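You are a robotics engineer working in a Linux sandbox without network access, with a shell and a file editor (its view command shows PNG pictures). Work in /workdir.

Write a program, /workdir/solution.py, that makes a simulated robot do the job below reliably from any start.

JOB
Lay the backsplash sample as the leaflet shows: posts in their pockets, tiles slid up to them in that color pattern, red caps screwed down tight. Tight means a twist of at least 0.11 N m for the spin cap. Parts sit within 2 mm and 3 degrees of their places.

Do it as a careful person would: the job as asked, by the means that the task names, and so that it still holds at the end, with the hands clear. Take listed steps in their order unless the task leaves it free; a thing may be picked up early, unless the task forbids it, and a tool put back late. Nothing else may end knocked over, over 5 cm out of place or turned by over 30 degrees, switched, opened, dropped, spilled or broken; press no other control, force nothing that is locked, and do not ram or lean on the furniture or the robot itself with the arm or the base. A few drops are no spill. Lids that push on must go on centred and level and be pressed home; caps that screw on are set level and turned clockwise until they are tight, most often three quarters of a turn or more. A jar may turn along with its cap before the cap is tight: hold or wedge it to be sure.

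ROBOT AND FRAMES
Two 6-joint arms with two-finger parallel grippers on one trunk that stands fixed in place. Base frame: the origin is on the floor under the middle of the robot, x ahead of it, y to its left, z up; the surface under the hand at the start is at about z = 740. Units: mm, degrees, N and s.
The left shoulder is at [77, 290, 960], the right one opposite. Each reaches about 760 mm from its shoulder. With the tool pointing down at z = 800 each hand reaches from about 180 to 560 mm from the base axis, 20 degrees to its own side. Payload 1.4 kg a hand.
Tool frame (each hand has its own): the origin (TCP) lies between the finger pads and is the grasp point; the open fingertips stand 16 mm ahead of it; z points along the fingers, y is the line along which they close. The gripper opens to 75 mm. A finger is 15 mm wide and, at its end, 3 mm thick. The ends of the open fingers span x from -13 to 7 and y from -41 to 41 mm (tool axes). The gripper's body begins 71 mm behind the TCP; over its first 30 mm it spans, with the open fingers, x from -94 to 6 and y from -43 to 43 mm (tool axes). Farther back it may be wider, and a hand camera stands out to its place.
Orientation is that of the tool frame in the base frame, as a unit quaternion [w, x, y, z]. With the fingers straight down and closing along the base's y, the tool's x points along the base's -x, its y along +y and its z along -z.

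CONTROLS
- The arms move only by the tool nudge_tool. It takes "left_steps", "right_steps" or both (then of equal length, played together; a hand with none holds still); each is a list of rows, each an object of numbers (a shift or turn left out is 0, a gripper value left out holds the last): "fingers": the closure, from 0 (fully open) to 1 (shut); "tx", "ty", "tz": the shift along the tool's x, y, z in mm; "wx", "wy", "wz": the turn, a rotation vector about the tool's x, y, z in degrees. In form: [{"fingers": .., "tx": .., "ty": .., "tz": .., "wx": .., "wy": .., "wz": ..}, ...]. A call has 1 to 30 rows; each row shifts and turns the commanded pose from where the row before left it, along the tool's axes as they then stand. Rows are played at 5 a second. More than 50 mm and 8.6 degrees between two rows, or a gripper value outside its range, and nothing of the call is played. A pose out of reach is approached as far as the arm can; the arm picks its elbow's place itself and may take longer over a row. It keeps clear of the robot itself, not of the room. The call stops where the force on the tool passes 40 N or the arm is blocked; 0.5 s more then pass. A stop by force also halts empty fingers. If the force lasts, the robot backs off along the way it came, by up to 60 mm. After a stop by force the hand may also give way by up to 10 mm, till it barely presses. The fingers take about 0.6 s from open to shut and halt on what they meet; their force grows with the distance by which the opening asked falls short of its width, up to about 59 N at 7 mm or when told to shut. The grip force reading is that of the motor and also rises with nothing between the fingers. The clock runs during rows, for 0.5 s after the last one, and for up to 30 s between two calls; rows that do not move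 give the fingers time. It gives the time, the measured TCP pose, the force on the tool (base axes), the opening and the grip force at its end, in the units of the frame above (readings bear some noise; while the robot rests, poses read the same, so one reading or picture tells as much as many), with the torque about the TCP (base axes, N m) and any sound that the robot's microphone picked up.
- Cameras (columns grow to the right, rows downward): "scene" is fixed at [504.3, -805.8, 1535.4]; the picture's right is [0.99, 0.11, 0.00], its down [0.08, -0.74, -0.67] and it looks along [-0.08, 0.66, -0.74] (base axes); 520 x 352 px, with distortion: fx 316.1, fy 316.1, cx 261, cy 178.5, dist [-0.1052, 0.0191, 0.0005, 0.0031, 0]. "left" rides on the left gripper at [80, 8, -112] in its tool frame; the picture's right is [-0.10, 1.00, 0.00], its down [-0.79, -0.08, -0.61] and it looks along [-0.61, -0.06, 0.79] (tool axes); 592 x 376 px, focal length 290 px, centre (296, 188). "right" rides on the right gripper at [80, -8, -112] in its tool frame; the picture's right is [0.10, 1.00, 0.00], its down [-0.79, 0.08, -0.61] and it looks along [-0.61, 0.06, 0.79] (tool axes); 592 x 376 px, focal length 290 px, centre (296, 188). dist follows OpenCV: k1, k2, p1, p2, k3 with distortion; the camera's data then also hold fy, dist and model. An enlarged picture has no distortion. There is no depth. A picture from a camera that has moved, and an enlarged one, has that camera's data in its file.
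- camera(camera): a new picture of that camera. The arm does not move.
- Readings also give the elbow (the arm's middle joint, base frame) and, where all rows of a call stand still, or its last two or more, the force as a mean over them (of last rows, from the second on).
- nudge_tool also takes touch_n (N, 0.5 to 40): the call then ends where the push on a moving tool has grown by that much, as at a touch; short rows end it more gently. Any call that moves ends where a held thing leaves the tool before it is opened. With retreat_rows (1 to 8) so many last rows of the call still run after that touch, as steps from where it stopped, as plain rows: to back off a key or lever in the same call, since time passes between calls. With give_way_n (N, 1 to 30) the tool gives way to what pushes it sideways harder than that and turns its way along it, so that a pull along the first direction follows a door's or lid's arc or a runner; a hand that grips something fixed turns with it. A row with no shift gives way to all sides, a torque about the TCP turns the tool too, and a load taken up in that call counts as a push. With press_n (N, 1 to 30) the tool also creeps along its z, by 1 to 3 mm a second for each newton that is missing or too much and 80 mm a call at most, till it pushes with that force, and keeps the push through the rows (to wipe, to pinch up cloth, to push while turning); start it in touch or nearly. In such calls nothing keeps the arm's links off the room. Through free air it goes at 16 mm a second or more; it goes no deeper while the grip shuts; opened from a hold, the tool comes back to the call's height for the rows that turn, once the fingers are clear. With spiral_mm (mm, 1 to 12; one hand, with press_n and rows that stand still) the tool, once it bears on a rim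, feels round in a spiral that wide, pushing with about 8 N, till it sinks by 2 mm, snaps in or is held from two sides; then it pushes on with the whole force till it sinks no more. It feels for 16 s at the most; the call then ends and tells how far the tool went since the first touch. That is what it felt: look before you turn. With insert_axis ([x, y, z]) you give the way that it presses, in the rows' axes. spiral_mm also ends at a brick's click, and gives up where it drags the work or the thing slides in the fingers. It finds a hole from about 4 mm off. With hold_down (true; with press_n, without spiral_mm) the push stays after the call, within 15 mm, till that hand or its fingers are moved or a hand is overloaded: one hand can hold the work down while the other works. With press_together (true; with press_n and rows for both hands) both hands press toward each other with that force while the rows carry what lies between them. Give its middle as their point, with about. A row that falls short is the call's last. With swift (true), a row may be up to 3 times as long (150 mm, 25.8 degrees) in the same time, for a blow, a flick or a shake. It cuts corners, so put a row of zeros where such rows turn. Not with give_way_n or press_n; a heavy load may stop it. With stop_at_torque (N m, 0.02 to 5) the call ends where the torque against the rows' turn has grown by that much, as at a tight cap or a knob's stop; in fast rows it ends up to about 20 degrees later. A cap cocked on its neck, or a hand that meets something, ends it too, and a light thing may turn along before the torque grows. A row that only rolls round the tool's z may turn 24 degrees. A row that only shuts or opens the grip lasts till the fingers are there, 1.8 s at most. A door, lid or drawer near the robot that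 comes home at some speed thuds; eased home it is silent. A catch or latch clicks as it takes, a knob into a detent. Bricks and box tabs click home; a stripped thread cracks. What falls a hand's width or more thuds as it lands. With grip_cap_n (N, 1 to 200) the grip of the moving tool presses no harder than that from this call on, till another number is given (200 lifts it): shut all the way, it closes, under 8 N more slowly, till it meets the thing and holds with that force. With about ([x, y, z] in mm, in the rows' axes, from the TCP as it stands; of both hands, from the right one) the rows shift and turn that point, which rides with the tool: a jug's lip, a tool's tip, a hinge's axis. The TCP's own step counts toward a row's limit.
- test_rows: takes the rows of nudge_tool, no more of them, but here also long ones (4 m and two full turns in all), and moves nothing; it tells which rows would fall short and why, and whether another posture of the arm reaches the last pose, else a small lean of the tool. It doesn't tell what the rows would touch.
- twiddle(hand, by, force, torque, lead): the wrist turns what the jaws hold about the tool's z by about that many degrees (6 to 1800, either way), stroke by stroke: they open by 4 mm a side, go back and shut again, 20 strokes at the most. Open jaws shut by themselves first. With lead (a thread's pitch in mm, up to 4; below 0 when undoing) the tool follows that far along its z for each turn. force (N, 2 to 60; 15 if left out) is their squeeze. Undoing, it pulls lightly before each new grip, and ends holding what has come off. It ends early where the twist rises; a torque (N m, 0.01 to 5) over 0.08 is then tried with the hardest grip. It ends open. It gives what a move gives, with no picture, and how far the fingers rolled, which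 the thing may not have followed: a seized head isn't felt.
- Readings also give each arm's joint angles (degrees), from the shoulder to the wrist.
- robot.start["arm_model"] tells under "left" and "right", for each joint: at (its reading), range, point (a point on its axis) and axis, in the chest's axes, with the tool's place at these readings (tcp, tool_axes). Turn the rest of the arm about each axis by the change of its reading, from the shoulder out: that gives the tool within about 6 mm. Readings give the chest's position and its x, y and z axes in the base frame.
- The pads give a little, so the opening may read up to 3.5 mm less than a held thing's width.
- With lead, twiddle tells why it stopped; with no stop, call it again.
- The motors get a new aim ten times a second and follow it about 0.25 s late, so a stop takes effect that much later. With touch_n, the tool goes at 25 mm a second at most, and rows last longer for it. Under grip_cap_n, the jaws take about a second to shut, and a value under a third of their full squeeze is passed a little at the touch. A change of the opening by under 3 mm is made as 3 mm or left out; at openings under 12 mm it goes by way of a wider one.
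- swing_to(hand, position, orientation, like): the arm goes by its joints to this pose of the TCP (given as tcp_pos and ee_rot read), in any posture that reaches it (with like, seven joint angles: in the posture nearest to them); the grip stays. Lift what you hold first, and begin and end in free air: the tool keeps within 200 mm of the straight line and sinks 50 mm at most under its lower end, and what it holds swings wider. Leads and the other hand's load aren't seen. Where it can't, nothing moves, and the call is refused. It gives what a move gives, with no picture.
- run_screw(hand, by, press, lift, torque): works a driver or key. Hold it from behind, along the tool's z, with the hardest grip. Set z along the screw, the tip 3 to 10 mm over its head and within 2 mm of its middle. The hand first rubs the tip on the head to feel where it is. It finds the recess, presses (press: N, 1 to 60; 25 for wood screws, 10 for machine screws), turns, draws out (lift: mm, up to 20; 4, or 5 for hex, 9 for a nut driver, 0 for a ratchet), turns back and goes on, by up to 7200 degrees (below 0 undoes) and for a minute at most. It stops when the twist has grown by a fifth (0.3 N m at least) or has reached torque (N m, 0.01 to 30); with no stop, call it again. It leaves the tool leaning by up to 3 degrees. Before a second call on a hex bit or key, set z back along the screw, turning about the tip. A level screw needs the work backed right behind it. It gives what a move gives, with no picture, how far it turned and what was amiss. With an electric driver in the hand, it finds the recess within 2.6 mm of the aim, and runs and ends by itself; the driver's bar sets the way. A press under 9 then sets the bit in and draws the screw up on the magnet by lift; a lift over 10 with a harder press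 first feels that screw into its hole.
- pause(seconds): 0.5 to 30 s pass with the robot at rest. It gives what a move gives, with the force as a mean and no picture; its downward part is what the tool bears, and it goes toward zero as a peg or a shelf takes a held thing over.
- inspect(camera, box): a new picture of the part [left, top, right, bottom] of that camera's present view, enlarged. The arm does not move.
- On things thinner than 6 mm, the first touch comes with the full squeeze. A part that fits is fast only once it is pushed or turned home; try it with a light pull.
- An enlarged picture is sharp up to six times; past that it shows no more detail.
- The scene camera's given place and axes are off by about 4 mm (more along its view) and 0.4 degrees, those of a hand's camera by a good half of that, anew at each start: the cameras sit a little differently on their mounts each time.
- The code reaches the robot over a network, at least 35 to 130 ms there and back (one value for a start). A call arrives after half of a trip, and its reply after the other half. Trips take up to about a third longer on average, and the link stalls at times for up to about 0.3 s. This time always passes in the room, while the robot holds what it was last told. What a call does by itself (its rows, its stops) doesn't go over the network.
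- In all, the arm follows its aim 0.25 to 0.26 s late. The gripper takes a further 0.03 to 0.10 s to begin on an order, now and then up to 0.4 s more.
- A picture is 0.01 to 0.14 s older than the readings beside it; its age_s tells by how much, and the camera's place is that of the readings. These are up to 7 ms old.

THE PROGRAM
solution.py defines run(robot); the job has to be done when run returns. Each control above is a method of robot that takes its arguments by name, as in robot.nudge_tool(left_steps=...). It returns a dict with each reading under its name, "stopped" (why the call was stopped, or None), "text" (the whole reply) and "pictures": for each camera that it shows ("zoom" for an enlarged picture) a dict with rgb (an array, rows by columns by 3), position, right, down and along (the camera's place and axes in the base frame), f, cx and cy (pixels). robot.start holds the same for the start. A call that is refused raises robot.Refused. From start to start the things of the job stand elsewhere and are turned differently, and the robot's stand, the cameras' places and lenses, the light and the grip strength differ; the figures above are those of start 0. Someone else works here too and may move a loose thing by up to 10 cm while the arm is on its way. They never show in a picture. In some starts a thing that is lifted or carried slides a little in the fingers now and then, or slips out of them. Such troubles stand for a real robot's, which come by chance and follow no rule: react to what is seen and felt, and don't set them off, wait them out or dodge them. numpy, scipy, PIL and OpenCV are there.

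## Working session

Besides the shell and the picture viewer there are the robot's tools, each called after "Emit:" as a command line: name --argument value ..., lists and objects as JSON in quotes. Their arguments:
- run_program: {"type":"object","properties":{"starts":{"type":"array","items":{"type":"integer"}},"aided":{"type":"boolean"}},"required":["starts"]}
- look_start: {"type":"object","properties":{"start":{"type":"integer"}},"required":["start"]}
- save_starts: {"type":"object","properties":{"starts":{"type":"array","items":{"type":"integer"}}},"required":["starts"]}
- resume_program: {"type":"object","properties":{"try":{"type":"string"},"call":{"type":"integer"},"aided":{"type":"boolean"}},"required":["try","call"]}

Start 0 reads:
t: 0.0
left_tcp_pos: [308.7, 126.8, 986.2]
left_ee_rot: [0.002, 0.001, 1.0, -0.006]
left_wrist_force: [-0.5, 0.2, 0.0]
left_moment: [0.02, 0.04, -0.01]
left_finger_gap: 75.1
left_finger_force: 0.2
left_joint angles: [30.4, 14.5, 0.0, 86.7, 78.2, 89.5, 30.3]
left_elbow: [134.0, 256.1, 1216.0]
right_tcp_pos: [266.6, -456.7, 957.9]
right_ee_rot: [-0.005, 0.001, 1.0, -0.005]
right_wrist_force: [-0.4, 0.3, -0.9]
right_moment: [-0.01, 0.02, 0.01]
right_finger_gap: 75.1
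right_finger_force: 0.1
right_joint angles: [-31.6, 5.5, 0.0, 104.0, 70.7, 90.8, -31.4]
right_elbow: [99.2, -324.1, 1223.1]
chest position: [0.0, -0.2, 960.0]
chest axes: [[1.0, 0.0004, 0.0], [-0.0004, 1.0, 0.0], [0.0, 0.0, 1.0]]
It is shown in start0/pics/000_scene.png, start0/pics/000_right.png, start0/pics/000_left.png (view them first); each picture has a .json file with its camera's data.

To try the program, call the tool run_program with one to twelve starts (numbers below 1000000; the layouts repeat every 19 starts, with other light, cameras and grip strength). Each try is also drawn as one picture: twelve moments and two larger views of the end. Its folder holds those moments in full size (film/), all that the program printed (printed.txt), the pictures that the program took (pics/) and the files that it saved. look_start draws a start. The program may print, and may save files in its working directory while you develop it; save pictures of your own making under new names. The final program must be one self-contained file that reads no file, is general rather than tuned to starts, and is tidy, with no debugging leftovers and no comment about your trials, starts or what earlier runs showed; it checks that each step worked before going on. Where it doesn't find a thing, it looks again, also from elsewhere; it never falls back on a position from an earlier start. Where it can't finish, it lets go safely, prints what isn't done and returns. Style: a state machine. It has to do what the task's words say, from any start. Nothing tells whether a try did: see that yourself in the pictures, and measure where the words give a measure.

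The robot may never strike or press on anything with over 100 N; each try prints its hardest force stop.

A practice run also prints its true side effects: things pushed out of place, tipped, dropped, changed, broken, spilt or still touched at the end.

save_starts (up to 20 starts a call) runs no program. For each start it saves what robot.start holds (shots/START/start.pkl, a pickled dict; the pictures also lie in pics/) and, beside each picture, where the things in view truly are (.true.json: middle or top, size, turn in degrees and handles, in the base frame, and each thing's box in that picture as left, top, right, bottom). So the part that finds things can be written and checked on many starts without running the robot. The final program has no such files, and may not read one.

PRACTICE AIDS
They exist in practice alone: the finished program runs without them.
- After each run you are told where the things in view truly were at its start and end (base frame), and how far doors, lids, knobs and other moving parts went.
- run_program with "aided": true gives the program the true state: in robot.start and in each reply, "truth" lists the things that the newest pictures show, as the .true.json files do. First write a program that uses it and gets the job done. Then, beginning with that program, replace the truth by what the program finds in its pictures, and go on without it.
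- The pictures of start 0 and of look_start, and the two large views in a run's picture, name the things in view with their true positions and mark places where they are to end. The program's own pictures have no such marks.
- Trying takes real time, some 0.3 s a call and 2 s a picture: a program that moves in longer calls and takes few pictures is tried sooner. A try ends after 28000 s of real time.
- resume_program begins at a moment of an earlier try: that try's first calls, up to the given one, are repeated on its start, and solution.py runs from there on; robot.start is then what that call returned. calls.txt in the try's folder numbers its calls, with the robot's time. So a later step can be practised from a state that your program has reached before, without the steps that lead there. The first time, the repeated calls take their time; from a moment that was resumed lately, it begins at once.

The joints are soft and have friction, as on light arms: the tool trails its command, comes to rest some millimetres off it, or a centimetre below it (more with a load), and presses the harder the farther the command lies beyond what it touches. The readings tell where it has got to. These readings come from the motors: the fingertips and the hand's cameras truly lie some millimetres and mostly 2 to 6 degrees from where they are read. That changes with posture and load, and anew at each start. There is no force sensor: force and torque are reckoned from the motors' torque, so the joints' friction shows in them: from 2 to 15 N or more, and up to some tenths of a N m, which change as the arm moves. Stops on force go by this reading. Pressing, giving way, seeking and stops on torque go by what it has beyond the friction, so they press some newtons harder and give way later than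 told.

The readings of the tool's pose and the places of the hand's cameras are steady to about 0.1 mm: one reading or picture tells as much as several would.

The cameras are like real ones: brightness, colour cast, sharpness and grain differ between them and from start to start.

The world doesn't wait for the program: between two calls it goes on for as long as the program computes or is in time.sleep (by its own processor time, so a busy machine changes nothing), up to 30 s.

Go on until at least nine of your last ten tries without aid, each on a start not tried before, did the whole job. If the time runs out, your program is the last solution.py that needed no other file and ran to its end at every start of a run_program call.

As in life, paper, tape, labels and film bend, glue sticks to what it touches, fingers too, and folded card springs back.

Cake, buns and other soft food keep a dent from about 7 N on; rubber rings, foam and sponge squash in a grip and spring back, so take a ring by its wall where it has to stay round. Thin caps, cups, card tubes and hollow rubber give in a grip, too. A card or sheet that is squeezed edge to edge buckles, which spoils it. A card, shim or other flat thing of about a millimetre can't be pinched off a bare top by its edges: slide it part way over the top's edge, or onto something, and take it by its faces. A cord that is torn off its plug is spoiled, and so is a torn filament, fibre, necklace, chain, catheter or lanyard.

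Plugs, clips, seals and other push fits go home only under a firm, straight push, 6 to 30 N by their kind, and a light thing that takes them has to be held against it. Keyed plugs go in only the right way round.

```bash
cd /workdir; ls -laR . | head -50; cat start0/pics/*.json; nproc; python3 -V; python3 -c "import cv2, scipy, numpy; print(cv2.__version__, scipy.__version__, numpy.__version__)"
```

```text
.:
total 16
drwxr-xr-x  4 agent agent 4096 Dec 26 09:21 .
drwxr-xr-x 22 root  root  4096 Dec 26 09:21 ..
drwxr-xr-x  2 agent agent 4096 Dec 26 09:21 pics
drwxr-xr-x  3 agent agent 4096 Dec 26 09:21 start0

./pics:
total 8
drwxr-xr-x 2 agent agent 4096 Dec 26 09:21 .
drwxr-xr-x 4 agent agent 4096 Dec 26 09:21 ..

./start0:
total 12
drwxr-xr-x 3 agent agent 4096 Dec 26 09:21 .
drwxr-xr-x 4 agent agent 4096 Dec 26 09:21 ..
drwxr-xr-x 2 agent agent 4096 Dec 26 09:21 pics

./start0/pics:
total 928
drwxr-xr-x 2 agent agent   4096 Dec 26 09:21 .
drwxr-xr-x 3 agent agent   4096 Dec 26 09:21 ..
-rw-r--r-- 1 agent agent    197 Jan  1  1970 000_left.json
-rw-r--r-- 1 agent agent 278347 Jan  1  1970 000_left.png
-rw-r--r-- 1 agent agent    195 Jan  1  1970 000_right.json
-rw-r--r-- 1 agent agent 317085 Jan  1  1970 000_right.png
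-rw-r--r-- 1 agent agent    271 Jan  1  1970 000_scene.json
-rw-r--r-- 1 agent agent 329866 Jan  1  1970 000_scene.png
{"position": [228.8, 136.4, 1097.6], "right": [0.0996, 0.995, -0.0128], "down": [0.7843, -0.0706, 0.6163], "along": [0.6123, -0.0714, -0.7874], "f": 289.7, "cx": 296.0, "cy": 188.0, "age_s": 0.119}{"position": [188.3, -464.1, 1070.9], "right": [-0.0951, 0.9954, -0.0102], "down": [0.793, 0.082, 0.6036], "along": [0.6017, 0.0492, -0.7972], "f": 289.7, "cx": 296.0, "cy": 188.0, "age_s": 0.13}{"position": [504.3, -805.8, 1535.4], "right": [0.9936, 0.1133, 0.0], "down": [0.0844, -0.74, -0.6673], "along": [-0.0756, 0.663, -0.7448], "f": 316.1, "cx": 261.0, "cy": 178.5, "fy": 316.1, "dist": [-0.1052, 0.0191, 0.0005, 0.0031, 0], "model": "radial", "age_s": 0.098}2
Python 3.13.15
4.12.0 1.16.1 2.3.5
```

View /workdir/start0/pics/000_scene.png

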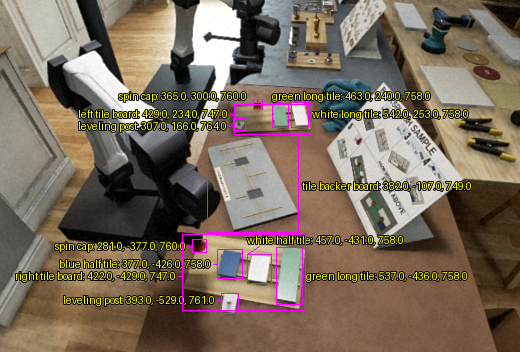

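View /workdir/start0/pics/000_right.png

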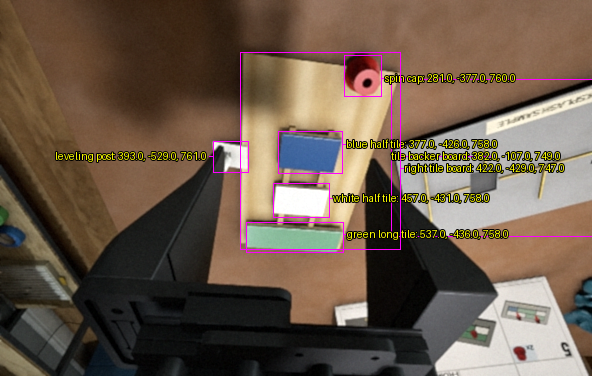

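View /workdir/start0/pics/000_left.png

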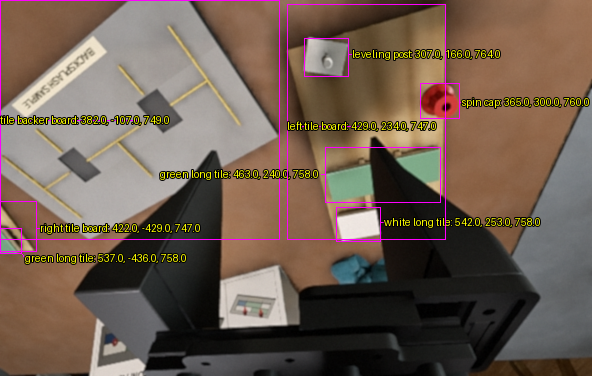

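Emit:
save_starts --starts '[0,1,2,3,4,5,6,7,8,9,10,11,12,13,14,15,16,17,18]'

```text
shots/0: start.pkl, pics/000_scene.true.json, pics/000_right.true.json, pics/000_left.true.json
shots/1: start.pkl, pics/000_scene.true.json, pics/000_right.true.json, pics/000_left.true.json
shots/2: start.pkl, pics/000_scene.true.json, pics/000_right.true.json, pics/000_left.true.json
shots/3: start.pkl, pics/000_scene.true.json, pics/000_right.true.json, pics/000_left.true.json
shots/4: start.pkl, pics/000_scene.true.json, pics/000_right.true.json, pics/000_left.true.json
shots/5: start.pkl, pics/000_scene.true.json, pics/000_right.true.json, pics/000_left.true.json
shots/6: start.pkl, pics/000_scene.true.json, pics/000_right.true.json, pics/000_left.true.json
shots/7: start.pkl, pics/000_scene.true.json, pics/000_right.true.json, pics/000_left.true.json
shots/8: start.pkl, pics/000_scene.true.json, pics/000_right.true.json, pics/000_left.true.json
shots/9: start.pkl, pics/000_scene.true.json, pics/000_right.true.json, pics/000_left.true.json
shots/10: start.pkl, pics/000_scene.true.json, pics/000_right.true.json, pics/000_left.true.json
shots/11: start.pkl, pics/000_scene.true.json, pics/000_right.true.json, pics/000_left.true.json
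shots/12: start.pkl, pics/000_scene.true.json, pics/000_right.true.json, pics/000_left.true.json
shots/13: start.pkl, pics/000_scene.true.json, pics/000_right.true.json, pics/000_left.true.json
shots/14: start.pkl, pics/000_scene.true.json, pics/000_right.true.json, pics/000_left.true.json
shots/15: start.pkl, pics/000_scene.true.json, pics/000_right.true.json, pics/000_left.true.json
shots/16: start.pkl, pics/000_scene.true.json, pics/000_right.true.json, pics/000_left.true.json
shots/17: start.pkl, pics/000_scene.true.json, pics/000_right.true.json, pics/000_left.true.json
shots/18: start.pkl, pics/000_scene.true.json, pics/000_right.true.json, pics/000_left.true.json
```

Emit:
look_start --start 1

```text
t: 0.0
left_tcp_pos: [267.8, 458.2, 957.3]
left_ee_rot: [-0.001, -0.002, 1.0, 0.007]
left_wrist_force: [0.3, 0.0, -0.2]
left_moment: [0.02, -0.01, -0.04]
left_finger_gap: 75.0
left_finger_force: 0.1
left_joint angles: [-31.8, 5.5, 0.0, 104.0, 70.2, 90.7, -31.6]
left_elbow: [98.1, 323.9, 1223.1]
right_tcp_pos: [258.9, -468.6, 956.4]
right_ee_rot: [-0.002, 0.001, 1.0, -0.006]
right_wrist_force: [0.2, -0.6, 0.2]
right_moment: [-0.02, 0.0, -0.03]
right_finger_gap: 75.0
right_finger_force: 0.0
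right_joint angles: [-34.5, 5.2, 0.0, 104.6, 70.0, 90.6, -34.3]
right_elbow: [95.9, -324.9, 1222.9]
chest position: [-0.0, -0.0, 960.1]
chest axes: [[1.0, 0.0004, 0.0], [-0.0004, 1.0, 0.0], [0.0, 0.0, 1.0]]
pictures: runs/002_start1/pics/000_scene.png, runs/002_start1/pics/000_right.png, runs/002_start1/pics/000_left.png
```

```bash
cd /workdir; ls shots/0 shots/0/pics; cat shots/0/pics/000_scene.true.json; echo; python3 -c "
import pickle
d=pickle.load(open('shots/0/start.pkl','rb'))
for k,v in d.items():
    if k=='pictures':
        for c,p in v.items(): print(c,{a:(b if a!='rgb' else b.shape) for a,b in p.items()})
    else: print(k,repr(v))
"
```

```text
shots/0:
pics
start.pkl

shots/0/pics:
000_left.json
000_left.png
000_left.true.json
000_right.json
000_right.png
000_right.true.json
000_scene.json
000_scene.png
000_scene.true.json
{"time_s": 0.0, "things": [{"name": "tile backer board", "centre": [382.0, -107.0, 749.0], "size": [370.0, 200.0, 18.0], "yaw": -65.0, "tilt": 0, "foot_top_z": [740.0, 758.0], "box": [207, 137, 298, 232]}, {"name": "green long tile", "centre": [537.0, -436.0, 758.0], "size": [150.0, 50.0, 8.0], "yaw": -94.0, "tilt": 0, "foot_top_z": [754.0, 762.0], "box": [276, 247, 302, 304]}, {"name": "white long tile", "centre": [542.0, 253.0, 758.0], "size": [150.0, 50.0, 8.0], "yaw": -80.0, "tilt": 0, "foot_top_z": [754.0, 762.0], "box": [291, 102, 308, 127]}, {"name": "green long tile", "centre": [463.0, 240.0, 758.0], "size": [150.0, 50.0, 8.0], "yaw": -80.0, "tilt": 0, "foot_top_z": [754.0, 762.0], "box": [272, 103, 288, 127]}, {"name": "white half tile", "centre": [457.0, -431.0, 758.0], "size": [74.0, 50.0, 8.0], "yaw": -94.0, "tilt": 0, "foot_top_z": [754.0, 762.0], "box": [247, 254, 271, 283]}, {"name": "blue half tile", "centre": [377.0,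 -426.0, 758.0], "size": [74.0, 50.0, 8.0], "yaw": -94.0, "tilt": 0, "foot_top_z": [754.0, 762.0], "box": [217, 249, 242, 278]}, {"name": "leveling post", "centre": [307.0, 166.0, 764.0], "size": [34.0, 44.0, 36.0], "yaw": 167.0, "tilt": 0, "foot_top_z": [746.0, 781.0], "box": [233, 118, 245, 130]}, {"name": "leveling post", "centre": [393.0, -529.0, 761.0], "size": [34.0, 44.0, 36.0], "yaw": 178.0, "tilt": 10, "foot_top_z": [740.0, 782.0], "box": [221, 293, 238, 313]}, {"name": "spin cap", "centre": [365.0, 300.0, 760.0], "size": [38.0, 38.0, 29.0], "yaw": 40.0, "tilt": 0, "foot_top_z": [746.0, 775.0], "box": [253, 99, 262, 109]}, {"name": "spin cap", "centre": [281.0, -377.0, 760.0], "size": [38.0, 38.0, 29.0], "yaw": 157.0, "tilt": 0, "foot_top_z": [746.0, 775.0], "box": [192, 239, 206, 252]}, {"name": "right tile board", "centre": [422.0, -429.0, 747.0], "size": [170.0, 300.0, 14.0], "yaw": -94.0, "tilt": 0, "foot_top_z": [740.0, 754.0], "box": [182, 234, 305, 310]}, {"name": "left tile board", "centre": [429.0, 234.0, 747.0], "size": [170.0, 300.0, 14.0], "yaw": -80.0, "tilt": 0, "foot_top_z": [740.0, 754.0], "box": [234, 104, 311, 134]}]}
stopped None
text 't: 0.0\nleft_tcp_pos: [308.7, 126.8, 986.2]\nleft_ee_rot: [0.002, 0.001, 1.0, -0.006]\nleft_wrist_force: [-0.5, 0.2, 0.0]\nleft_moment: [0.02, 0.04, -0.01]\nleft_finger_gap: 75.1\nleft_finger_force: 0.2\nleft_joint angles: [30.4, 14.5, 0.0, 86.7, 78.2, 89.5, 30.3]\nleft_elbow: [134.0, 256.1, 1216.0]\nright_tcp_pos: [266.6, -456.7, 957.9]\nright_ee_rot: [-0.005, 0.001, 1.0, -0.005]\nright_wrist_force: [-0.4, 0.3, -0.9]\nright_moment: [-0.01, 0.02, 0.01]\nright_finger_gap: 75.1\nright_finger_force: 0.1\nright_joint angles: [-31.6, 5.5, 0.0, 104.0, 70.7, 90.8, -31.4]\nright_elbow: [99.2, -324.1, 1223.1]\nchest position: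 [0.0, -0.2, 960.0]\nchest axes: [[1.0, 0.0004, 0.0], [-0.0004, 1.0, 0.0], [0.0, 0.0, 1.0]]'
t 0.0
left_tcp_pos [308.7, 126.8, 986.2]
left_ee_rot [0.002, 0.001, 1.0, -0.006]
left_wrist_force [-0.5, 0.2, 0.0]
left_moment [0.02, 0.04, -0.01]
left_finger_gap 75.1
left_finger_force 0.2
left_joint angles [30.4, 14.5, 0.0, 86.7, 78.2, 89.5, 30.3]
left_elbow [134.0, 256.1, 1216.0]
right_tcp_pos [266.6, -456.7, 957.9]
right_ee_rot [-0.005, 0.001, 1.0, -0.005]
right_wrist_force [-0.4, 0.3, -0.9]
right_moment [-0.01, 0.02, 0.01]
right_finger_gap 75.1
right_finger_force 0.1
right_joint angles [-31.6, 5.5, 0.0, 104.0, 70.7, 90.8, -31.4]
right_elbow [99.2, -324.1, 1223.1]
chest position [0.0, -0.2, 960.0]
chest axes [[1.0, 0.0004, 0.0], [-0.0004, 1.0, 0.0], [0.0, 0.0, 1.0]]
scene {'position': array([ 504.3, -805.8, 1535.4]), 'right': array([0.9936, 0.1133, 0.    ]), 'down': array([ 0.0844, -0.74  , -0.6673]), 'along': array([-0.0756,  0.663 , -0.7448]), 'f': 316.1, 'cx': 261.0, 'cy': 178.5, 'fy': 316.1, 'dist': array([-0.1052,  0.0191,  0.0005,  0.0031,  0.    ]), 'model': 'radial', 'age_s': 0.098, 'rgb': (352, 520, 3)}
right {'position': array([ 188.3, -464.1, 1070.9]), 'right': array([-0.0951,  0.9954, -0.0102]), 'down': array([0.793 , 0.082 , 0.6036]), 'along': array([ 0.6017,  0.0492, -0.7972]), 'f': 289.7, 'cx': 296.0, 'cy': 188.0, 'age_s': 0.13, 'rgb': (376, 592, 3)}
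left {'position': array([ 228.8,  136.4, 1097.6]), 'right': array([ 0.0996,  0.995 , -0.0128]), 'down': array([ 0.7843, -0.0706,  0.6163]), 'along': array([ 0.6123, -0.0714, -0.7874]), 'f': 289.7, 'cx': 296.0, 'cy': 188.0, 'age_s': 0.119, 'rgb': (376, 592, 3)}
arm_model {'left': {'at': [30.4, 14.5, 0.0, 86.72, 78.22, 89.53, 30.27], 'range': [[-148.0, 173.0], [-88.0, 118.0], [0.0, 0.0], [2.0, 175.0], [-88.0, 88.0], [2.0, 178.0], [-118.0, 118.0]], 'point': [[60.0, 300.0, -40.9], [77.2, 289.9, 0.0], [77.2, 289.9, 0.0], [134.3, 256.4, 255.6], [351.6, 128.9, 266.8], [386.3, 108.6, 193.2], [352.4, 128.1, 157.5]], 'axis': [[0.0, 0.0, -1.0], [0.506, 0.8625, 0.0], [0.0, 0.0, 0.0], [0.506, 0.8625, 0.0], [0.506, 0.8625, 0.0], [0.8625, -0.506, 0.0097], [-0.0042, 0.012, 0.9999]], 'slides': [False, False, False, False, False, False, False], 'tcp': [308.9, 126.7, 26.3], 'tool_axes': [[-1.0, 0.0022, -0.0042], [0.0023, 0.9999, -0.012], [0.0042, -0.012, -0.9999]]}, 'right': {'at': [-31.6, 5.48, 0.0, 104.0, 70.7, 90.79, -31.43], 'range': [[-148.0, 173.0], [-88.0, 118.0], [0.0, 0.0], [2.0, 175.0], [-88.0, 88.0], [2.0, 178.0], [-118.0, 118.0]], 'point': [[60.0, -300.0, -40.9], [77.0, -310.5, 0.0], [77.0, -310.5, 0.0], [98.5, -323.7, 262.8], [312.3, -455.2, 237.7], [345.7, -475.8, 163.5], [311.8, -455.4, 128.4]], 'axis': [[0.0, 0.0, 1.0], [0.5239, 0.8518, 0.0], [0.0, 0.0, 0.0], [0.5239, 0.8518, 0.0], [0.5239, 0.8518, 0.0], [-0.8517, 0.5239, 0.003], [-0.0098, -0.0101, -0.9999]], 'slides': [False, False, False, False, False, False, False], 'tcp': [266.5, -456.6, -2.2], 'tool_axes': [[-1.0, 0.0029, 0.0098], [0.0028, 0.9999, -0.0101], [-0.0098, -0.0101, -0.9999]]}}
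```

View /workdir/runs/002_start1/pics/000_scene.png

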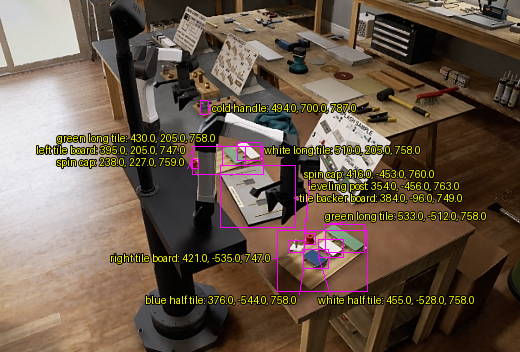

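```bash
cd /workdir; mkdir -p tmp; python3 -c "
import pickle,json,numpy as np,cv2
for s in range(19):
    d=pickle.load(open(f'shots/{s}/start.pkl','rb'))
    print('--- start',s,'L',d['left_tcp_pos'],'R',d['right_tcp_pos'],'scene',d['pictures']['scene']['position'],d['pictures']['scene']['f'],d['pictures']['scene']['rgb'].shape,d['pictures']['left']['f'],d['pictures']['left']['rgb'].shape, d['chest position'])
    seen={}
    for c in ['scene','left','right']:
        for t in json.load(open(f'shots/{s}/pics/000_{c}.true.json'))['things']:
            seen[(t['name'],tuple(t.get('centre',t.get('top',[0]))))]=t
    print('; '.join(f\"{k[0].replace(' tile','').replace('leveling ','')} {[int(x) for x in k[1]]} y{t.get('yaw'):.0f}\"+(f\" TILT{t['tilt']}\" if t.get('tilt') else '') for k,t in sorted(seen.items())))
ims=[pickle.load(open(f'shots/{s}/start.pkl','rb'))['pictures']['scene']['rgb'] for s in range(19)]
ims=[cv2.resize(i,(520,352)) for i in ims]+[np.zeros((352,520,3),np.uint8)]*5
for k in range(2):
    a=np.vstack([np.hstack(ims[k*12+r*3:k*12+r*3+3]) for r in range(4)])
    cv2.imwrite(f'tmp/scenes{k}.png',a[:,:,::-1])
"
```

```text
--- start 0 L [308.7, 126.8, 986.2] R [266.6, -456.7, 957.9] scene [ 504.3 -805.8 1535.4] 316.1 (352, 520, 3) 289.7 (376, 592, 3) [0.0, -0.2, 960.0]
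blue half [377, -426, 758] y-94; green long [463, 240, 758] y-80; green long [537, -436, 758] y-94; left board [429, 234, 747] y-80; post [307, 166, 764] y167; post [393, -529, 761] y178 TILT10; right board [422, -429, 747] y-94; spin cap [281, -377, 760] y157; spin cap [365, 300, 760] y40; tile backer board [382, -107, 749] y-65; white half [457, -431, 758] y-94; white long [542, 253, 758] y-80
--- start 1 L [267.8, 458.2, 957.3] R [258.9, -468.6, 956.4] scene [ -327.2 -1387.6  1880.7] 434.7 (352, 520, 3) 289.7 (376, 592, 3) [-0.0, -0.0, 960.1]
bearing ring [590, 700, 760] y-90; blue half [376, -544, 758] y-79; cold handle [494, 700, 787] y-90; green long [430, 205, 758] y-90; green long [533, -512, 758] y-79; knurled bonnet nut [500, 783, 766] y-90; left board [395, 205, 747] y-90; post [307, 226, 764] y-152; post [354, -456, 763] y-149 TILT13; right board [421, -535, 747] y-79; spin cap [238, 227, 759] y-111 TILT16; spin cap [416, -453, 760] y-112; tile backer board [384, -96, 749] y-98; white half [455, -528, 758] y-79; white long [510, 205, 758] y-90
--- start 2 L [282.6, 178.3, 1019.1] R [290.7, -416.2, 957.5] scene [-408.1  660.6 2197. ] 434.7 (352, 520, 3) 289.7 (376, 592, 3) [0.1, 0.2, 960.0]
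blue half [444, -331, 758] y-97; green long [534, 305, 758] y-93; green long [603, -351, 758] y-97; left board [499, 306, 747] y-93; post [408, 380, 764] y75; post [501, -436, 762] y-123 TILT10; right board [489, -337, 747] y-97; spin cap [337, 265, 758] y-20 TILT13; spin cap [376, -283, 760] y-97; tile backer board [453, -5, 749] y103; white half [523, -341, 758] y-97; white long [614, 301, 758] y-93
--- start 3 L [321.3, 93.7, 959.9] R [289.4, -165.5, 1019.4] scene [-202.8 -760.7 1563.2] 395.2 (352, 520, 3) 289.7 (376, 592, 3) [0.0, 0.0, 960.0]Traceback (most recent call last):
  File "<string>", line 10, in <module>
    print('; '.join(f"{k[0].replace(' tile','').replace('leveling ','')} {[int(x) for x in k[1]]} y{t.get('yaw'):.0f}"+(f" TILT{t['tilt']}" if t.get('tilt') else '') for k,t in sorted(seen.items())))
          ~~~~~~~~~^^^^^^^^^^^^^^^^^^^^^^^^^^^^^^^^^^^^^^^^^^^^^^^^^^^^^^^^^^^^^^^^^^^^^^^^^^^^^^^^^^^^^^^^^^^^^^^^^^^^^^^^^^^^^^^^^^^^^^^^^^^^^^^^^^^^^^^^^^^^^^^^^^^^^^^^^^^^^^^^^^^^^^^^^^^^^^^^^^^
  File "<string>", line 10, in <genexpr>
    print('; '.join(f"{k[0].replace(' tile','').replace('leveling ','')} {[int(x) for x in k[1]]} y{t.get('yaw'):.0f}"+(f" TILT{t['tilt']}" if t.get('tilt') else '') for k,t in sorted(seen.items())))
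                                                                                                   ^^^^^^^^^^^^^^^^^^
TypeError: unsupported format string passed to NoneType.__format__
```

View /workdir/tmp/scenes0.png

```text
The path /workdir/tmp/scenes0.png does not exist. Please provide a valid path.
```

```bash
cd /workdir; mkdir -p tmp; python3 -c "
import pickle,json,numpy as np,cv2
for s in range(19):
    d=pickle.load(open(f'shots/{s}/start.pkl','rb'))
    print('--- start',s,'L',d['left_tcp_pos'],'R',d['right_tcp_pos'],'scene',d['pictures']['scene']['position'],d['pictures']['scene']['f'],d['pictures']['left']['f'])
    seen={}
    for c in ['scene','left','right']:
        for t in json.load(open(f'shots/{s}/pics/000_{c}.true.json'))['things']:
            seen[(t['name'],tuple(t.get('centre',t.get('top',[0]))))]=t
    print('; '.join(f\"{k[0].replace(' tile','').replace('leveling ','')} {','.join(str(int(x)) for x in k[1])} y{t.get('yaw')}\".replace('.0','')+(f\" TILT{t['tilt']}\" if t.get('tilt') else '') for k,t in sorted(seen.items()) if any(w in k[0] for w in ['tile','leveling','spin cap'])))
ims=[pickle.load(open(f'shots/{s}/start.pkl','rb'))['pictures']['scene']['rgb'] for s in range(19)]
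ims=[cv2.resize(i,(520,352)) for i in ims]+[np.zeros((352,520,3),np.uint8)]*5
for k in range(2):
    a=np.vstack([np.hstack(ims[k*12+r*3:k*12+r*3+3]) for r in range(4)])
    cv2.imwrite(f'tmp/scenes{k}.png',a[:,:,::-1])
"
```

```text
--- start 0 L [308.7, 126.8, 986.2] R [266.6, -456.7, 957.9] scene [ 504.3 -805.8 1535.4] 316.1 289.7
blue half 377,-426,758 y-94; green long 463,240,758 y-80; green long 537,-436,758 y-94; left board 429,234,747 y-80; post 307,166,764 y167; post 393,-529,761 y178 TILT10; right board 422,-429,747 y-94; spin cap 281,-377,760 y157; spin cap 365,300,760 y40; tile backer board 382,-107,749 y-65; white half 457,-431,758 y-94; white long 542,253,758 y-80
--- start 1 L [267.8, 458.2, 957.3] R [258.9, -468.6, 956.4] scene [ -327.2 -1387.6  1880.7] 434.7 289.7
blue half 376,-544,758 y-79; green long 430,205,758 y-90; green long 533,-512,758 y-79; left board 395,205,747 y-90; post 307,226,764 y-152; post 354,-456,763 y-149 TILT13; right board 421,-535,747 y-79; spin cap 238,227,759 y-111 TILT16; spin cap 416,-453,760 y-112; tile backer board 384,-96,749 y-98; white half 455,-528,758 y-79; white long 510,205,758 y-90
--- start 2 L [282.6, 178.3, 1019.1] R [290.7, -416.2, 957.5] scene [-408.1  660.6 2197. ] 434.7 289.7
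blue half 444,-331,758 y-97; green long 534,305,758 y-93; green long 603,-351,758 y-97; left board 499,306,747 y-93; post 408,380,764 y75; post 501,-436,762 y-123 TILT10; right board 489,-337,747 y-97; spin cap 337,265,758 y-20 TILT13; spin cap 376,-283,760 y-97; tile backer board 453,-5,749 y103; white half 523,-341,758 y-97; white long 614,301,758 y-93
--- start 3 L [321.3, 93.7, 959.9] R [289.4, -165.5, 1019.4] scene [-202.8 -760.7 1563.2] 395.2 289.7
blue half 339,-482,758 y-96; green long 378,192,758 y-99; green long 498,-499,758 y-96; left board 344,197,747 y-99; post 407,-393,762 y-155 TILT10; right board 384,-487,747 y-96; spin cap 303,233,760 y152; spin cap 418,-582,759 y149 TILT17; tile backer board 317,-153,749 y99; tile leaflet 695,-205,873 y-101; white half 419,-491,758 y-96; white long 457,179,758 y-99
--- start 4 L [352.4, 176.1, 958.7] R [266.4, -456.5, 957.7] scene [ 419.9  923.9 1672.8] 434.7 289.7
blue half 450,-395,758 y-90; green long 531,255,758 y-99; green long 610,-395,758 y-90; left board 496,261,747 y-99; post 402,180,762 y149 TILT10; post 501,-491,762 y49 TILT10; right board 495,-395,747 y-90; spin cap 333,-479,758 y137 TILT12; spin cap 334,198,759 y-14 TILT15; tile backer board 534,-80,749 y-80; white half 530,-395,758 y-90; white long 610,242,758 y-99
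--- start 5 L [282.8, 427.2, 987.0] R [289.9, -562.4, 960.0] scene [ -69.9 -546.7 1635.1] 339.1 289.7
blue half 347,-488,758 y-88; green long 409,163,758 y-89; green long 507,-482,758 y-88; left board 374,163,747 y-89; post 276,-530,764 y-88; post 293,198,764 y-110; right board 392,-486,747 y-88; spin cap 337,121,760 y116; spin cap 420,-558,760 y-94; tile backer board 402,-184,749 y89; white half 427,-485,758 y-88; white long 489,165,758 y-89
--- start 6 L [319.0, 235.6, 959.3] R [293.2, -410.3, 957.3] scene [ 511.8 -790.1 1457.5] 337.9 289.7
blue half 356,-340,758 y-94; green long 449,340,758 y-85; green long 515,-352,758 y-94; left board 414,337,747 y-85; post 351,361,764 y141; post 443,-424,764 y76; right board 401,-344,747 y-94; spin cap 376,261,760 y67; spin cap 456,-267,760 y111; tile backer board 377,-16,749 y-106; white half 436,-346,758 y-94; white long 529,348,758 y-85
--- start 7 L [318.7, 103.5, 958.1] R [281.1, -178.6, 1024.1] scene [ -76.9  471.7 1969.8] 434.7 289.7
blue half 413,-500,758 y-89; green long 475,161,758 y-97; green long 573,-498,758 y-89; left board 441,166,747 y-97; post 283,-566,758 y83; post 329,251,764 y-177; spin cap 324,-418,760 y39; spin cap 414,215,760 y6; tile backer board 500,-162,749 y-101; white half 493,-499,758 y-89; white long 555,151,758 y-97
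--- start 8 L [304.1, 134.0, 992.8] R [262.5, -465.7, 989.1] scene [-445.4 -955.1 2056.1] 434.7 289.7
blue half 487,-453,758 y-88; green long 526,228,758 y-87; green long 647,-446,758 y-88; left board 491,226,747 y-87; post 377,-524,762 y24 TILT12; post 436,213,764 y175; right board 532,-451,747 y-88; spin cap 346,198,760 y-176; spin cap 371,-377,759 y-110 TILT15; tile backer board 470,-111,749 y103; white half 567,-449,758 y-88; white long 606,233,758 y-87
--- start 9 L [282.8, 176.0, 1028.6] R [292.8, -416.6, 985.5] scene [ 277.5  782.1 1434.5] 347.0 289.7
blue half 482,-371,758 y-69; green long 536,311,758 y-85; green long 632,-314,758 y-69; left board 501,308,747 y-85; post 415,397,762 y-172 TILT11; post 523,-253,762 y-120 TILT10; right board 525,-355,747 y-69; spin cap 338,301,758 y74 TILT12; spin cap 568,-420,760 y-146; tile backer board 540,-12,749 y-84; white half 557,-343,758 y-69; white long 616,318,758 y-85
--- start 10 L [261.8, 465.6, 957.0] R [265.4, -461.7, 958.1] scene [ 417.2  708.2 1590.7] 369.9 289.7
blue half 441,-452,758 y-98; green long 573,191,758 y-92; green long 600,-473,758 y-98; left board 538,193,747 y-92; post 354,-421,764 y127; post 442,277,764 y15; right board 486,-458,747 y-98; spin cap 457,-537,760 y-176; spin cap 506,271,760 y156; tile backer board 545,-120,749 y91; white half 521,-462,758 y-98; white long 653,188,758 y-92
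--- start 11 L [270.1, 45.1, 959.2] R [263.1, -584.3, 960.2] scene [ 336.7 -871.1 1580.4] 303.8 289.7
blue half 350,-557,758 y-89; green long 380,174,758 y-96; green long 510,-555,758 y-89; left board 345,178,747 y-96; post 290,91,762 y-95 TILT19; post 364,-638,764 y21; right board 395,-557,747 y-89; spin cap 237,-476,759 y-33 TILT15; spin cap 311,202,760 y-79; tile backer board 405,-248,749 y-90; white half 430,-556,758 y-89; white long 459,166,758 y-96
--- start 12 L [338.8, 202.7, 958.3] R [285.0, -426.7, 955.9] scene [ -360.6 -1328.5  1843.7] 434.7 289.7
blue half 318,-480,758 y-76; green long 379,287,758 y-85; green long 474,-441,758 y-76; left board 344,284,747 y-85; post 270,337,764 y-16; post 327,-377,762 y157 TILT9; right board 362,-469,747 y-76; spin cap 237,257,760 y-79; spin cap 239,-483,760 y157; tile backer board 363,-48,749 y-99; white half 396,-460,758 y-76; white long 459,294,758 y-85
--- start 13 L [268.1, 57.9, 958.6] R [266.8, -582.6, 959.6] scene [ 321.9  499.1 1607. ] 340.4 289.7
blue half 385,-536,758 y-87; green long 484,106,758 y-84; green long 545,-527,758 y-87; left board 450,102,747 y-84; post 325,169,764 y119; post 481,-631,761 y85 TILT11; right board 430,-534,747 y-87; spin cap 312,67,760 y95; spin cap 345,-617,760 y-29; tile backer board 462,-225,749 y-94; white half 465,-531,758 y-87; white long 564,113,758 y-84
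--- start 14 L [333.2, 210.9, 991.0] R [295.8, -408.5, 957.4] scene [   4.1  335.2 1681.5] 341.0 289.7
blue half 347,-355,758 y-85; green long 447,335,758 y-120; green long 507,-342,758 y-85; left board 417,352,747 y-120; post 232,-427,761 y-168 TILT11; post 367,338,764 y-16; right board 392,-352,747 y-85; spin cap 314,380,760 y-173; spin cap 360,-436,760 y-36; tile backer board 374,-35,749 y93; white half 427,-349,758 y-85; white long 517,295,758 y-120
--- start 15 L [279.9, 438.3, 1003.4] R [243.4, -484.7, 1003.9] scene [ -86.2 1208.3 2013.1] 434.7 289.7
blue half 412,-534,758 y-90; green long 488,172,758 y-73; green long 572,-535,758 y-90; left board 455,161,747 y-73; post 353,-432,761 y-2 TILT9; post 362,220,764 y153; right board 457,-535,747 y-90; spin cap 344,-594,760 y-34; spin cap 443,63,759 y-158 TILT17; tile backer board 448,-131,749 y8; white half 492,-535,758 y-90; white long 565,195,758 y-73
--- start 16 L [246.5, 483.2, 992.6] R [278.5, -442.6, 957.7] scene [-451.2  715.8 1713.9] 434.7 289.7
blue half 447,-498,758 y-81; green long 515,271,758 y-99; green long 605,-472,758 y-81; left board 480,277,747 y-99; post 302,287,758 y-47; post 349,-513,764 y177; right board 492,-491,747 y-81; spin cap 290,-367,755 y21; spin cap 382,301,760 y174; tile backer board 447,-44,749 y-13; white half 526,-485,758 y-81; white long 594,258,758 y-99
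--- start 17 L [278.9, 183.0, 1027.1] R [281.4, -438.6, 956.2] scene [ 464.8  508.5 1672.6] 307.2 289.7
blue half 459,-374,758 y-99; green long 530,255,758 y-90; green long 617,-400,758 y-99; left board 495,255,747 y-90; post 391,-466,761 y-122 TILT9; post 456,249,764 y-62; right board 504,-381,747 y-99; spin cap 361,353,758 y77 TILT12; spin cap 431,-295,760 y67; tile backer board 531,-49,749 y-99; white half 538,-387,758 y-99; white long 610,255,758 y-90
--- start 18 L [272.0, 449.9, 1015.4] R [254.6, -475.5, 1001.8] scene [ 250.1 -784.  1596.9] 318.8 289.7
blue half 425,-473,758 y-95; green long 531,226,758 y-91; green long 584,-487,758 y-95; left board 496,226,747 y-91; post 332,117,758 y116; post 379,-543,764 y113; right board 470,-477,747 y-95; spin cap 439,-383,760 y-82 TILT18; spin cap 439,207,760 y160; tile backer board 465,-118,749 y85; white half 505,-480,758 y-95; white long 611,225,758 y-91
```

View /workdir/tmp/scenes0.png

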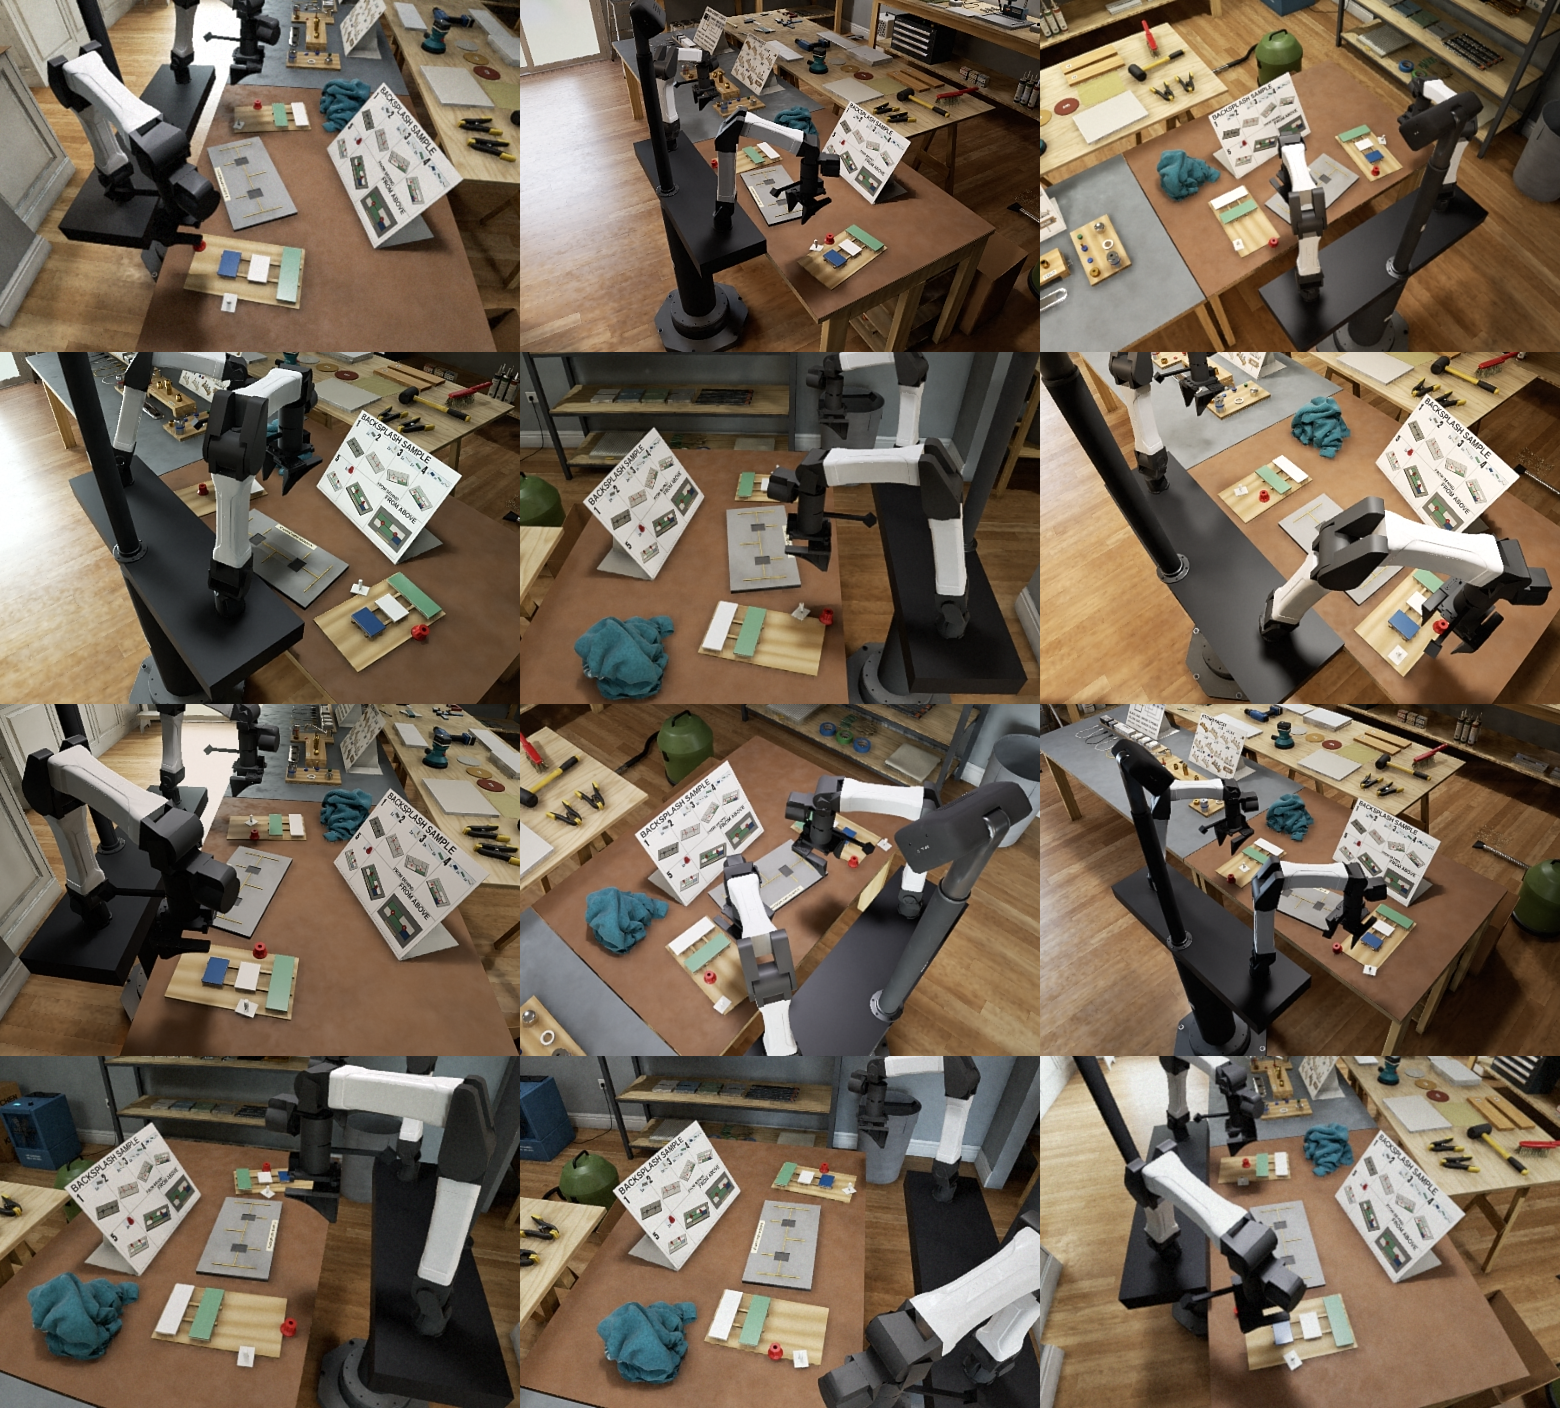

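```bash
cd /workdir; cat > solution.py <<'EOF'
import numpy as np
def run(robot):
    r=robot.inspect(camera="scene", box=[320,80,470,255])
    print(r["text"])
    r=robot.inspect(camera="scene", box=[345,170,415,235])
    r=robot.inspect(camera="scene", box=[200,130,305,235])
    r=robot.inspect(camera="left", box=[295,30,360,85])
    r=robot.inspect(camera="left", box=[410,75,470,125])
    r=robot.inspect(camera="right", box=[200,130,260,180])
    r=robot.inspect(camera="right", box=[335,50,395,100])
    r=robot.inspect(camera="right", box=[230,110,370,260])
    r=robot.inspect(camera="left", box=[0,0,290,240])
    print({k:(v if k!='pictures' else {c:{a:(b if a!='rgb' else b.shape) for a,b in p.items()} for c,p in v.items()}) for k,v in r.items()})
    # tilt left camera toward leaflet
    r=robot.nudge_tool(left_steps=[{"tz":-10,"ty":-25,"wy":-5}]*6)
    print(r["text"])
    print(list(r["pictures"].keys()))
    r=robot.camera(camera="left")
    print([m for m in dir(robot) if not m.startswith('_')])
EOF
```

```text
(no output)
```

Emit:
run_program --starts '[0]'

```text
start 0: the program ran to its end; ended at 2 s after 11 calls; force stops 0; side effects: none; picture: runs/003_start0/film.png
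truly, at the start (base frame, mm): tile backer board middle [382.0, -107.0, 749.0], turned -65.0 degrees; green long tile middle [537.0, -436.0, 758.0], turned -94.0 degrees; white long tile middle [542.0, 253.0, 758.0], turned -80.0 degrees; green long tile middle [463.0, 240.0, 758.0], turned -80.0 degrees; white half tile middle [457.0, -431.0, 758.0], turned -94.0 degrees; blue half tile middle [377.0, -426.0, 758.0], turned -94.0 degrees; leveling post middle [307.0, 166.0, 764.0], turned 167.0 degrees; leveling post middle [393.0, -529.0, 761.0], turned 178.0 degrees; spin cap middle [365.0, 300.0, 760.0], turned 40.0 degrees; spin cap middle [281.0, -377.0, 760.0], turned 157.0 degrees; right tile board middle [422.0, -429.0, 747.0], turned -94.0 degrees; left tile board middle [429.0, 234.0, 747.0], turned -80.0 degrees
truly, at the end (base frame, mm): tile backer board middle [382.0, -107.0, 749.0], turned -65.0 degrees; green long tile middle [537.0, -436.0, 758.0], turned -94.0 degrees; white long tile middle [542.0, 253.0, 758.0], turned -80.0 degrees; green long tile middle [463.0, 240.0, 758.0], turned -80.0 degrees; white half tile middle [457.0, -431.0, 758.0], turned -94.0 degrees; blue half tile middle [377.0, -426.0, 758.0], turned -94.0 degrees; leveling post middle [307.0, 166.0, 764.0], turned 167.0 degrees; leveling post middle [393.0, -529.0, 761.0], turned 178.0 degrees; spin cap middle [365.0, 300.0, 760.0], turned 40.0 degrees; spin cap middle [281.0, -377.0, 760.0], turned 157.0 degrees; right tile board middle [422.0, -429.0, 747.0], turned -94.0 degrees; left tile board middle [429.0, 234.0, 747.0], turned -80.0 degrees
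1.92 times; it has an f, cx and cy of its own
{'stopped': None, 'text': '1.57 times; it has an f, cx and cy of its own', '1.57 times; it has an f, cx and cy of its own': '', 'pictures': {'zoom': {'position': array([ 229. ,  136.4, 1097.6]), 'right': array([ 0.0993,  0.995 , -0.013 ]), 'down': array([ 0.7842, -0.0703,  0.6164]), 'along': array([ 0.6124, -0.0714, -0.7873]), 'f': 453.9, 'cx': 463.7, 'cy': 294.5, 'age_s': 0.126, 'rgb': (376, 592, 3)}}}
t: 2.2
left_tcp_pos: [294.2, -19.4, 1046.7]
left_ee_rot: [0.257, 0.003, 0.966, -0.007]
left_wrist_force: [-3.4, 4.6, -3.0]
left_moment: [0.01, 0.01, -0.03]
left_finger_gap: 75.1
left_finger_force: 0.0
left_joint angles: [59.1, 19.2, 0.0, 67.4, 76.3, 114.8, 55.0]
left_elbow: [115.1, 208.0, 1208.9]
right_tcp_pos: [266.4, -456.8, 957.9]
right_ee_rot: [-0.005, 0.002, 1.0, -0.005]
right_wrist_force: [0.7, 0.4, -0.7]
right_moment: [0.0, 0.0, 0.01]
right_finger_gap: 75.1
right_finger_force: 0.1
right_joint angles: [-31.6, 5.5, 0.0, 104.0, 70.7, 90.8, -31.4]
right_elbow: [99.2, -324.1, 1223.1]
left joints allow a turn about the tool's z of: [180.0, -60.0]
chest position: [0.0, -0.2, 960.0]
chest axes: [[1.0, 0.0, 0.0], [0.0, 1.0, 0.0], [0.0, 0.0, 1.0]]
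[]
['Refused', 'start']
```

```bash
cd /workdir; ls -R runs/003_start0; cat runs/003_start0/calls.txt; head -c 1500 runs/003_start0/printed.txt; python3 -c "
import cv2,glob
for f in sorted(glob.glob('runs/003_start0/pics/*.png')): print(f,cv2.imread(f).shape)"
```

```text
runs/003_start0:
calls.txt
film
film.png
pics
printed.txt
solution.py

runs/003_start0/film:
00_0s.png
01_0s.png
02_0s.png
03_0s.png
04_0s.png
05_0s.png
06_2s.png
07_2s.png
08_2s.png
09_2s.png
10_2s.png
11_2s.png

runs/003_start0/pics:
000_left.json
000_left.png
000_right.json
000_right.png
000_scene.json
000_scene.png
001_zoom.json
001_zoom.png
002_zoom.json
002_zoom.png
003_zoom.json
003_zoom.png
004_zoom.json
004_zoom.png
005_zoom.json
005_zoom.png
006_zoom.json
006_zoom.png
007_zoom.json
007_zoom.png
008_zoom.json
008_zoom.png
009_zoom.json
009_zoom.png
011_left.json
011_left.png
1 0.1 s inspect
2 0.1 s inspect
3 0.1 s inspect
4 0.2 s inspect
5 0.2 s inspect
6 0.3 s inspect
7 0.3 s inspect
8 0.4 s inspect
9 0.4 s inspect
10 2.2 s nudge_tool
11 2.2 s camera
1.92 times; it has an f, cx and cy of its own
{'stopped': None, 'text': '1.57 times; it has an f, cx and cy of its own', '1.57 times; it has an f, cx and cy of its own': '', 'pictures': {'zoom': {'position': array([ 229. ,  136.4, 1097.6]), 'right': array([ 0.0993,  0.995 , -0.013 ]), 'down': array([ 0.7842, -0.0703,  0.6164]), 'along': array([ 0.6124, -0.0714, -0.7873]), 'f': 453.9, 'cx': 463.7, 'cy': 294.5, 'age_s': 0.126, 'rgb': (376, 592, 3)}}}
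t: 2.2
left_tcp_pos: [294.2, -19.4, 1046.7]
left_ee_rot: [0.257, 0.003, 0.966, -0.007]
left_wrist_force: [-3.4, 4.6, -3.0]
left_moment: [0.01, 0.01, -0.03]
left_finger_gap: 75.1
left_finger_force: 0.0
left_joint angles: [59.1, 19.2, 0.0, 67.4, 76.3, 114.8, 55.0]
left_elbow: [115.1, 208.0, 1208.9]
right_tcp_pos: [266.4, -456.8, 957.9]
right_ee_rot: [-0.005, 0.002, 1.0, -0.005]
right_wrist_force: [0.7, 0.4, -0.7]
right_moment: [0.0, 0.0, 0.01]
right_finger_gap: 75.1
right_finger_force: 0.1
right_joint angles: [-31.6, 5.5, 0.0, 104.0, 70.7, 90.8, -31.4]
right_elbow: [99.2, -324.1, 1223.1]
left joints allow a turn about the tool's z of: [180.0, -60.0]
chest position: [0.0, -0.2, 960.0]
chest axes: [[1.0, 0.0, 0.0], [0.0, 1.0, 0.0], [0.0, 0.0, 1.0]]
[]
['Refused', 'start']
runs/003_start0/pics/000_left.png (376, 592, 3)
runs/003_start0/pics/000_right.png (376, 592, 3)
runs/003_start0/pics/000_scene.png (352, 520, 3)
runs/003_start0/pics/001_zoom.png (353, 520, 3)
runs/003_start0/pics/002_zoom.png (353, 520, 3)
runs/003_start0/pics/003_zoom.png (353, 520, 3)
runs/003_start0/pics/004_zoom.png (376, 592, 3)
runs/003_start0/pics/005_zoom.png (376, 592, 3)
runs/003_start0/pics/006_zoom.png (376, 592, 3)
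runs/003_start0/pics/007_zoom.png (376, 592, 3)
runs/003_start0/pics/008_zoom.png (376, 592, 3)
runs/003_start0/pics/009_zoom.png (376, 592, 3)
runs/003_start0/pics/011_left.png (376, 592, 3)
```

```bash
cd /workdir; cat > mont.py <<'EOF'
import sys,cv2,numpy as np
def mont(files,out,cols=3,scale=1.0,label=True):
    ims=[]
    for f in files:
        im=cv2.imread(f) if isinstance(f,str) else f
        im=cv2.resize(im,None,fx=scale,fy=scale,interpolation=cv2.INTER_CUBIC if scale>1 else cv2.INTER_AREA)
        if label and isinstance(f,str): cv2.putText(im,f.split('/')[-1][:-4],(4,14),0,0.5,(0,255,255),1)
        ims.append(im)
    H=max(i.shape[0] for i in ims);W=max(i.shape[1] for i in ims)
    rows=(len(ims)+cols-1)//cols
    a=np.zeros((rows*H,cols*W,3),np.uint8)
    for k,i in enumerate(ims): a[k//cols*H:k//cols*H+i.shape[0],k%cols*W:k%cols*W+i.shape[1]]=i
    cv2.imwrite(out,a)
if __name__=='__main__':
    mont(sys.argv[4:],sys.argv[1],int(sys.argv[2]),float(sys.argv[3]))
EOF
python3 mont.py tmp/m.png 3 1 runs/003_start0/pics/00[1-9]_zoom.png; python3 mont.py tmp/m2.png 1 2.5 runs/003_start0/pics/011_left.png
```

```text
(no output)
```

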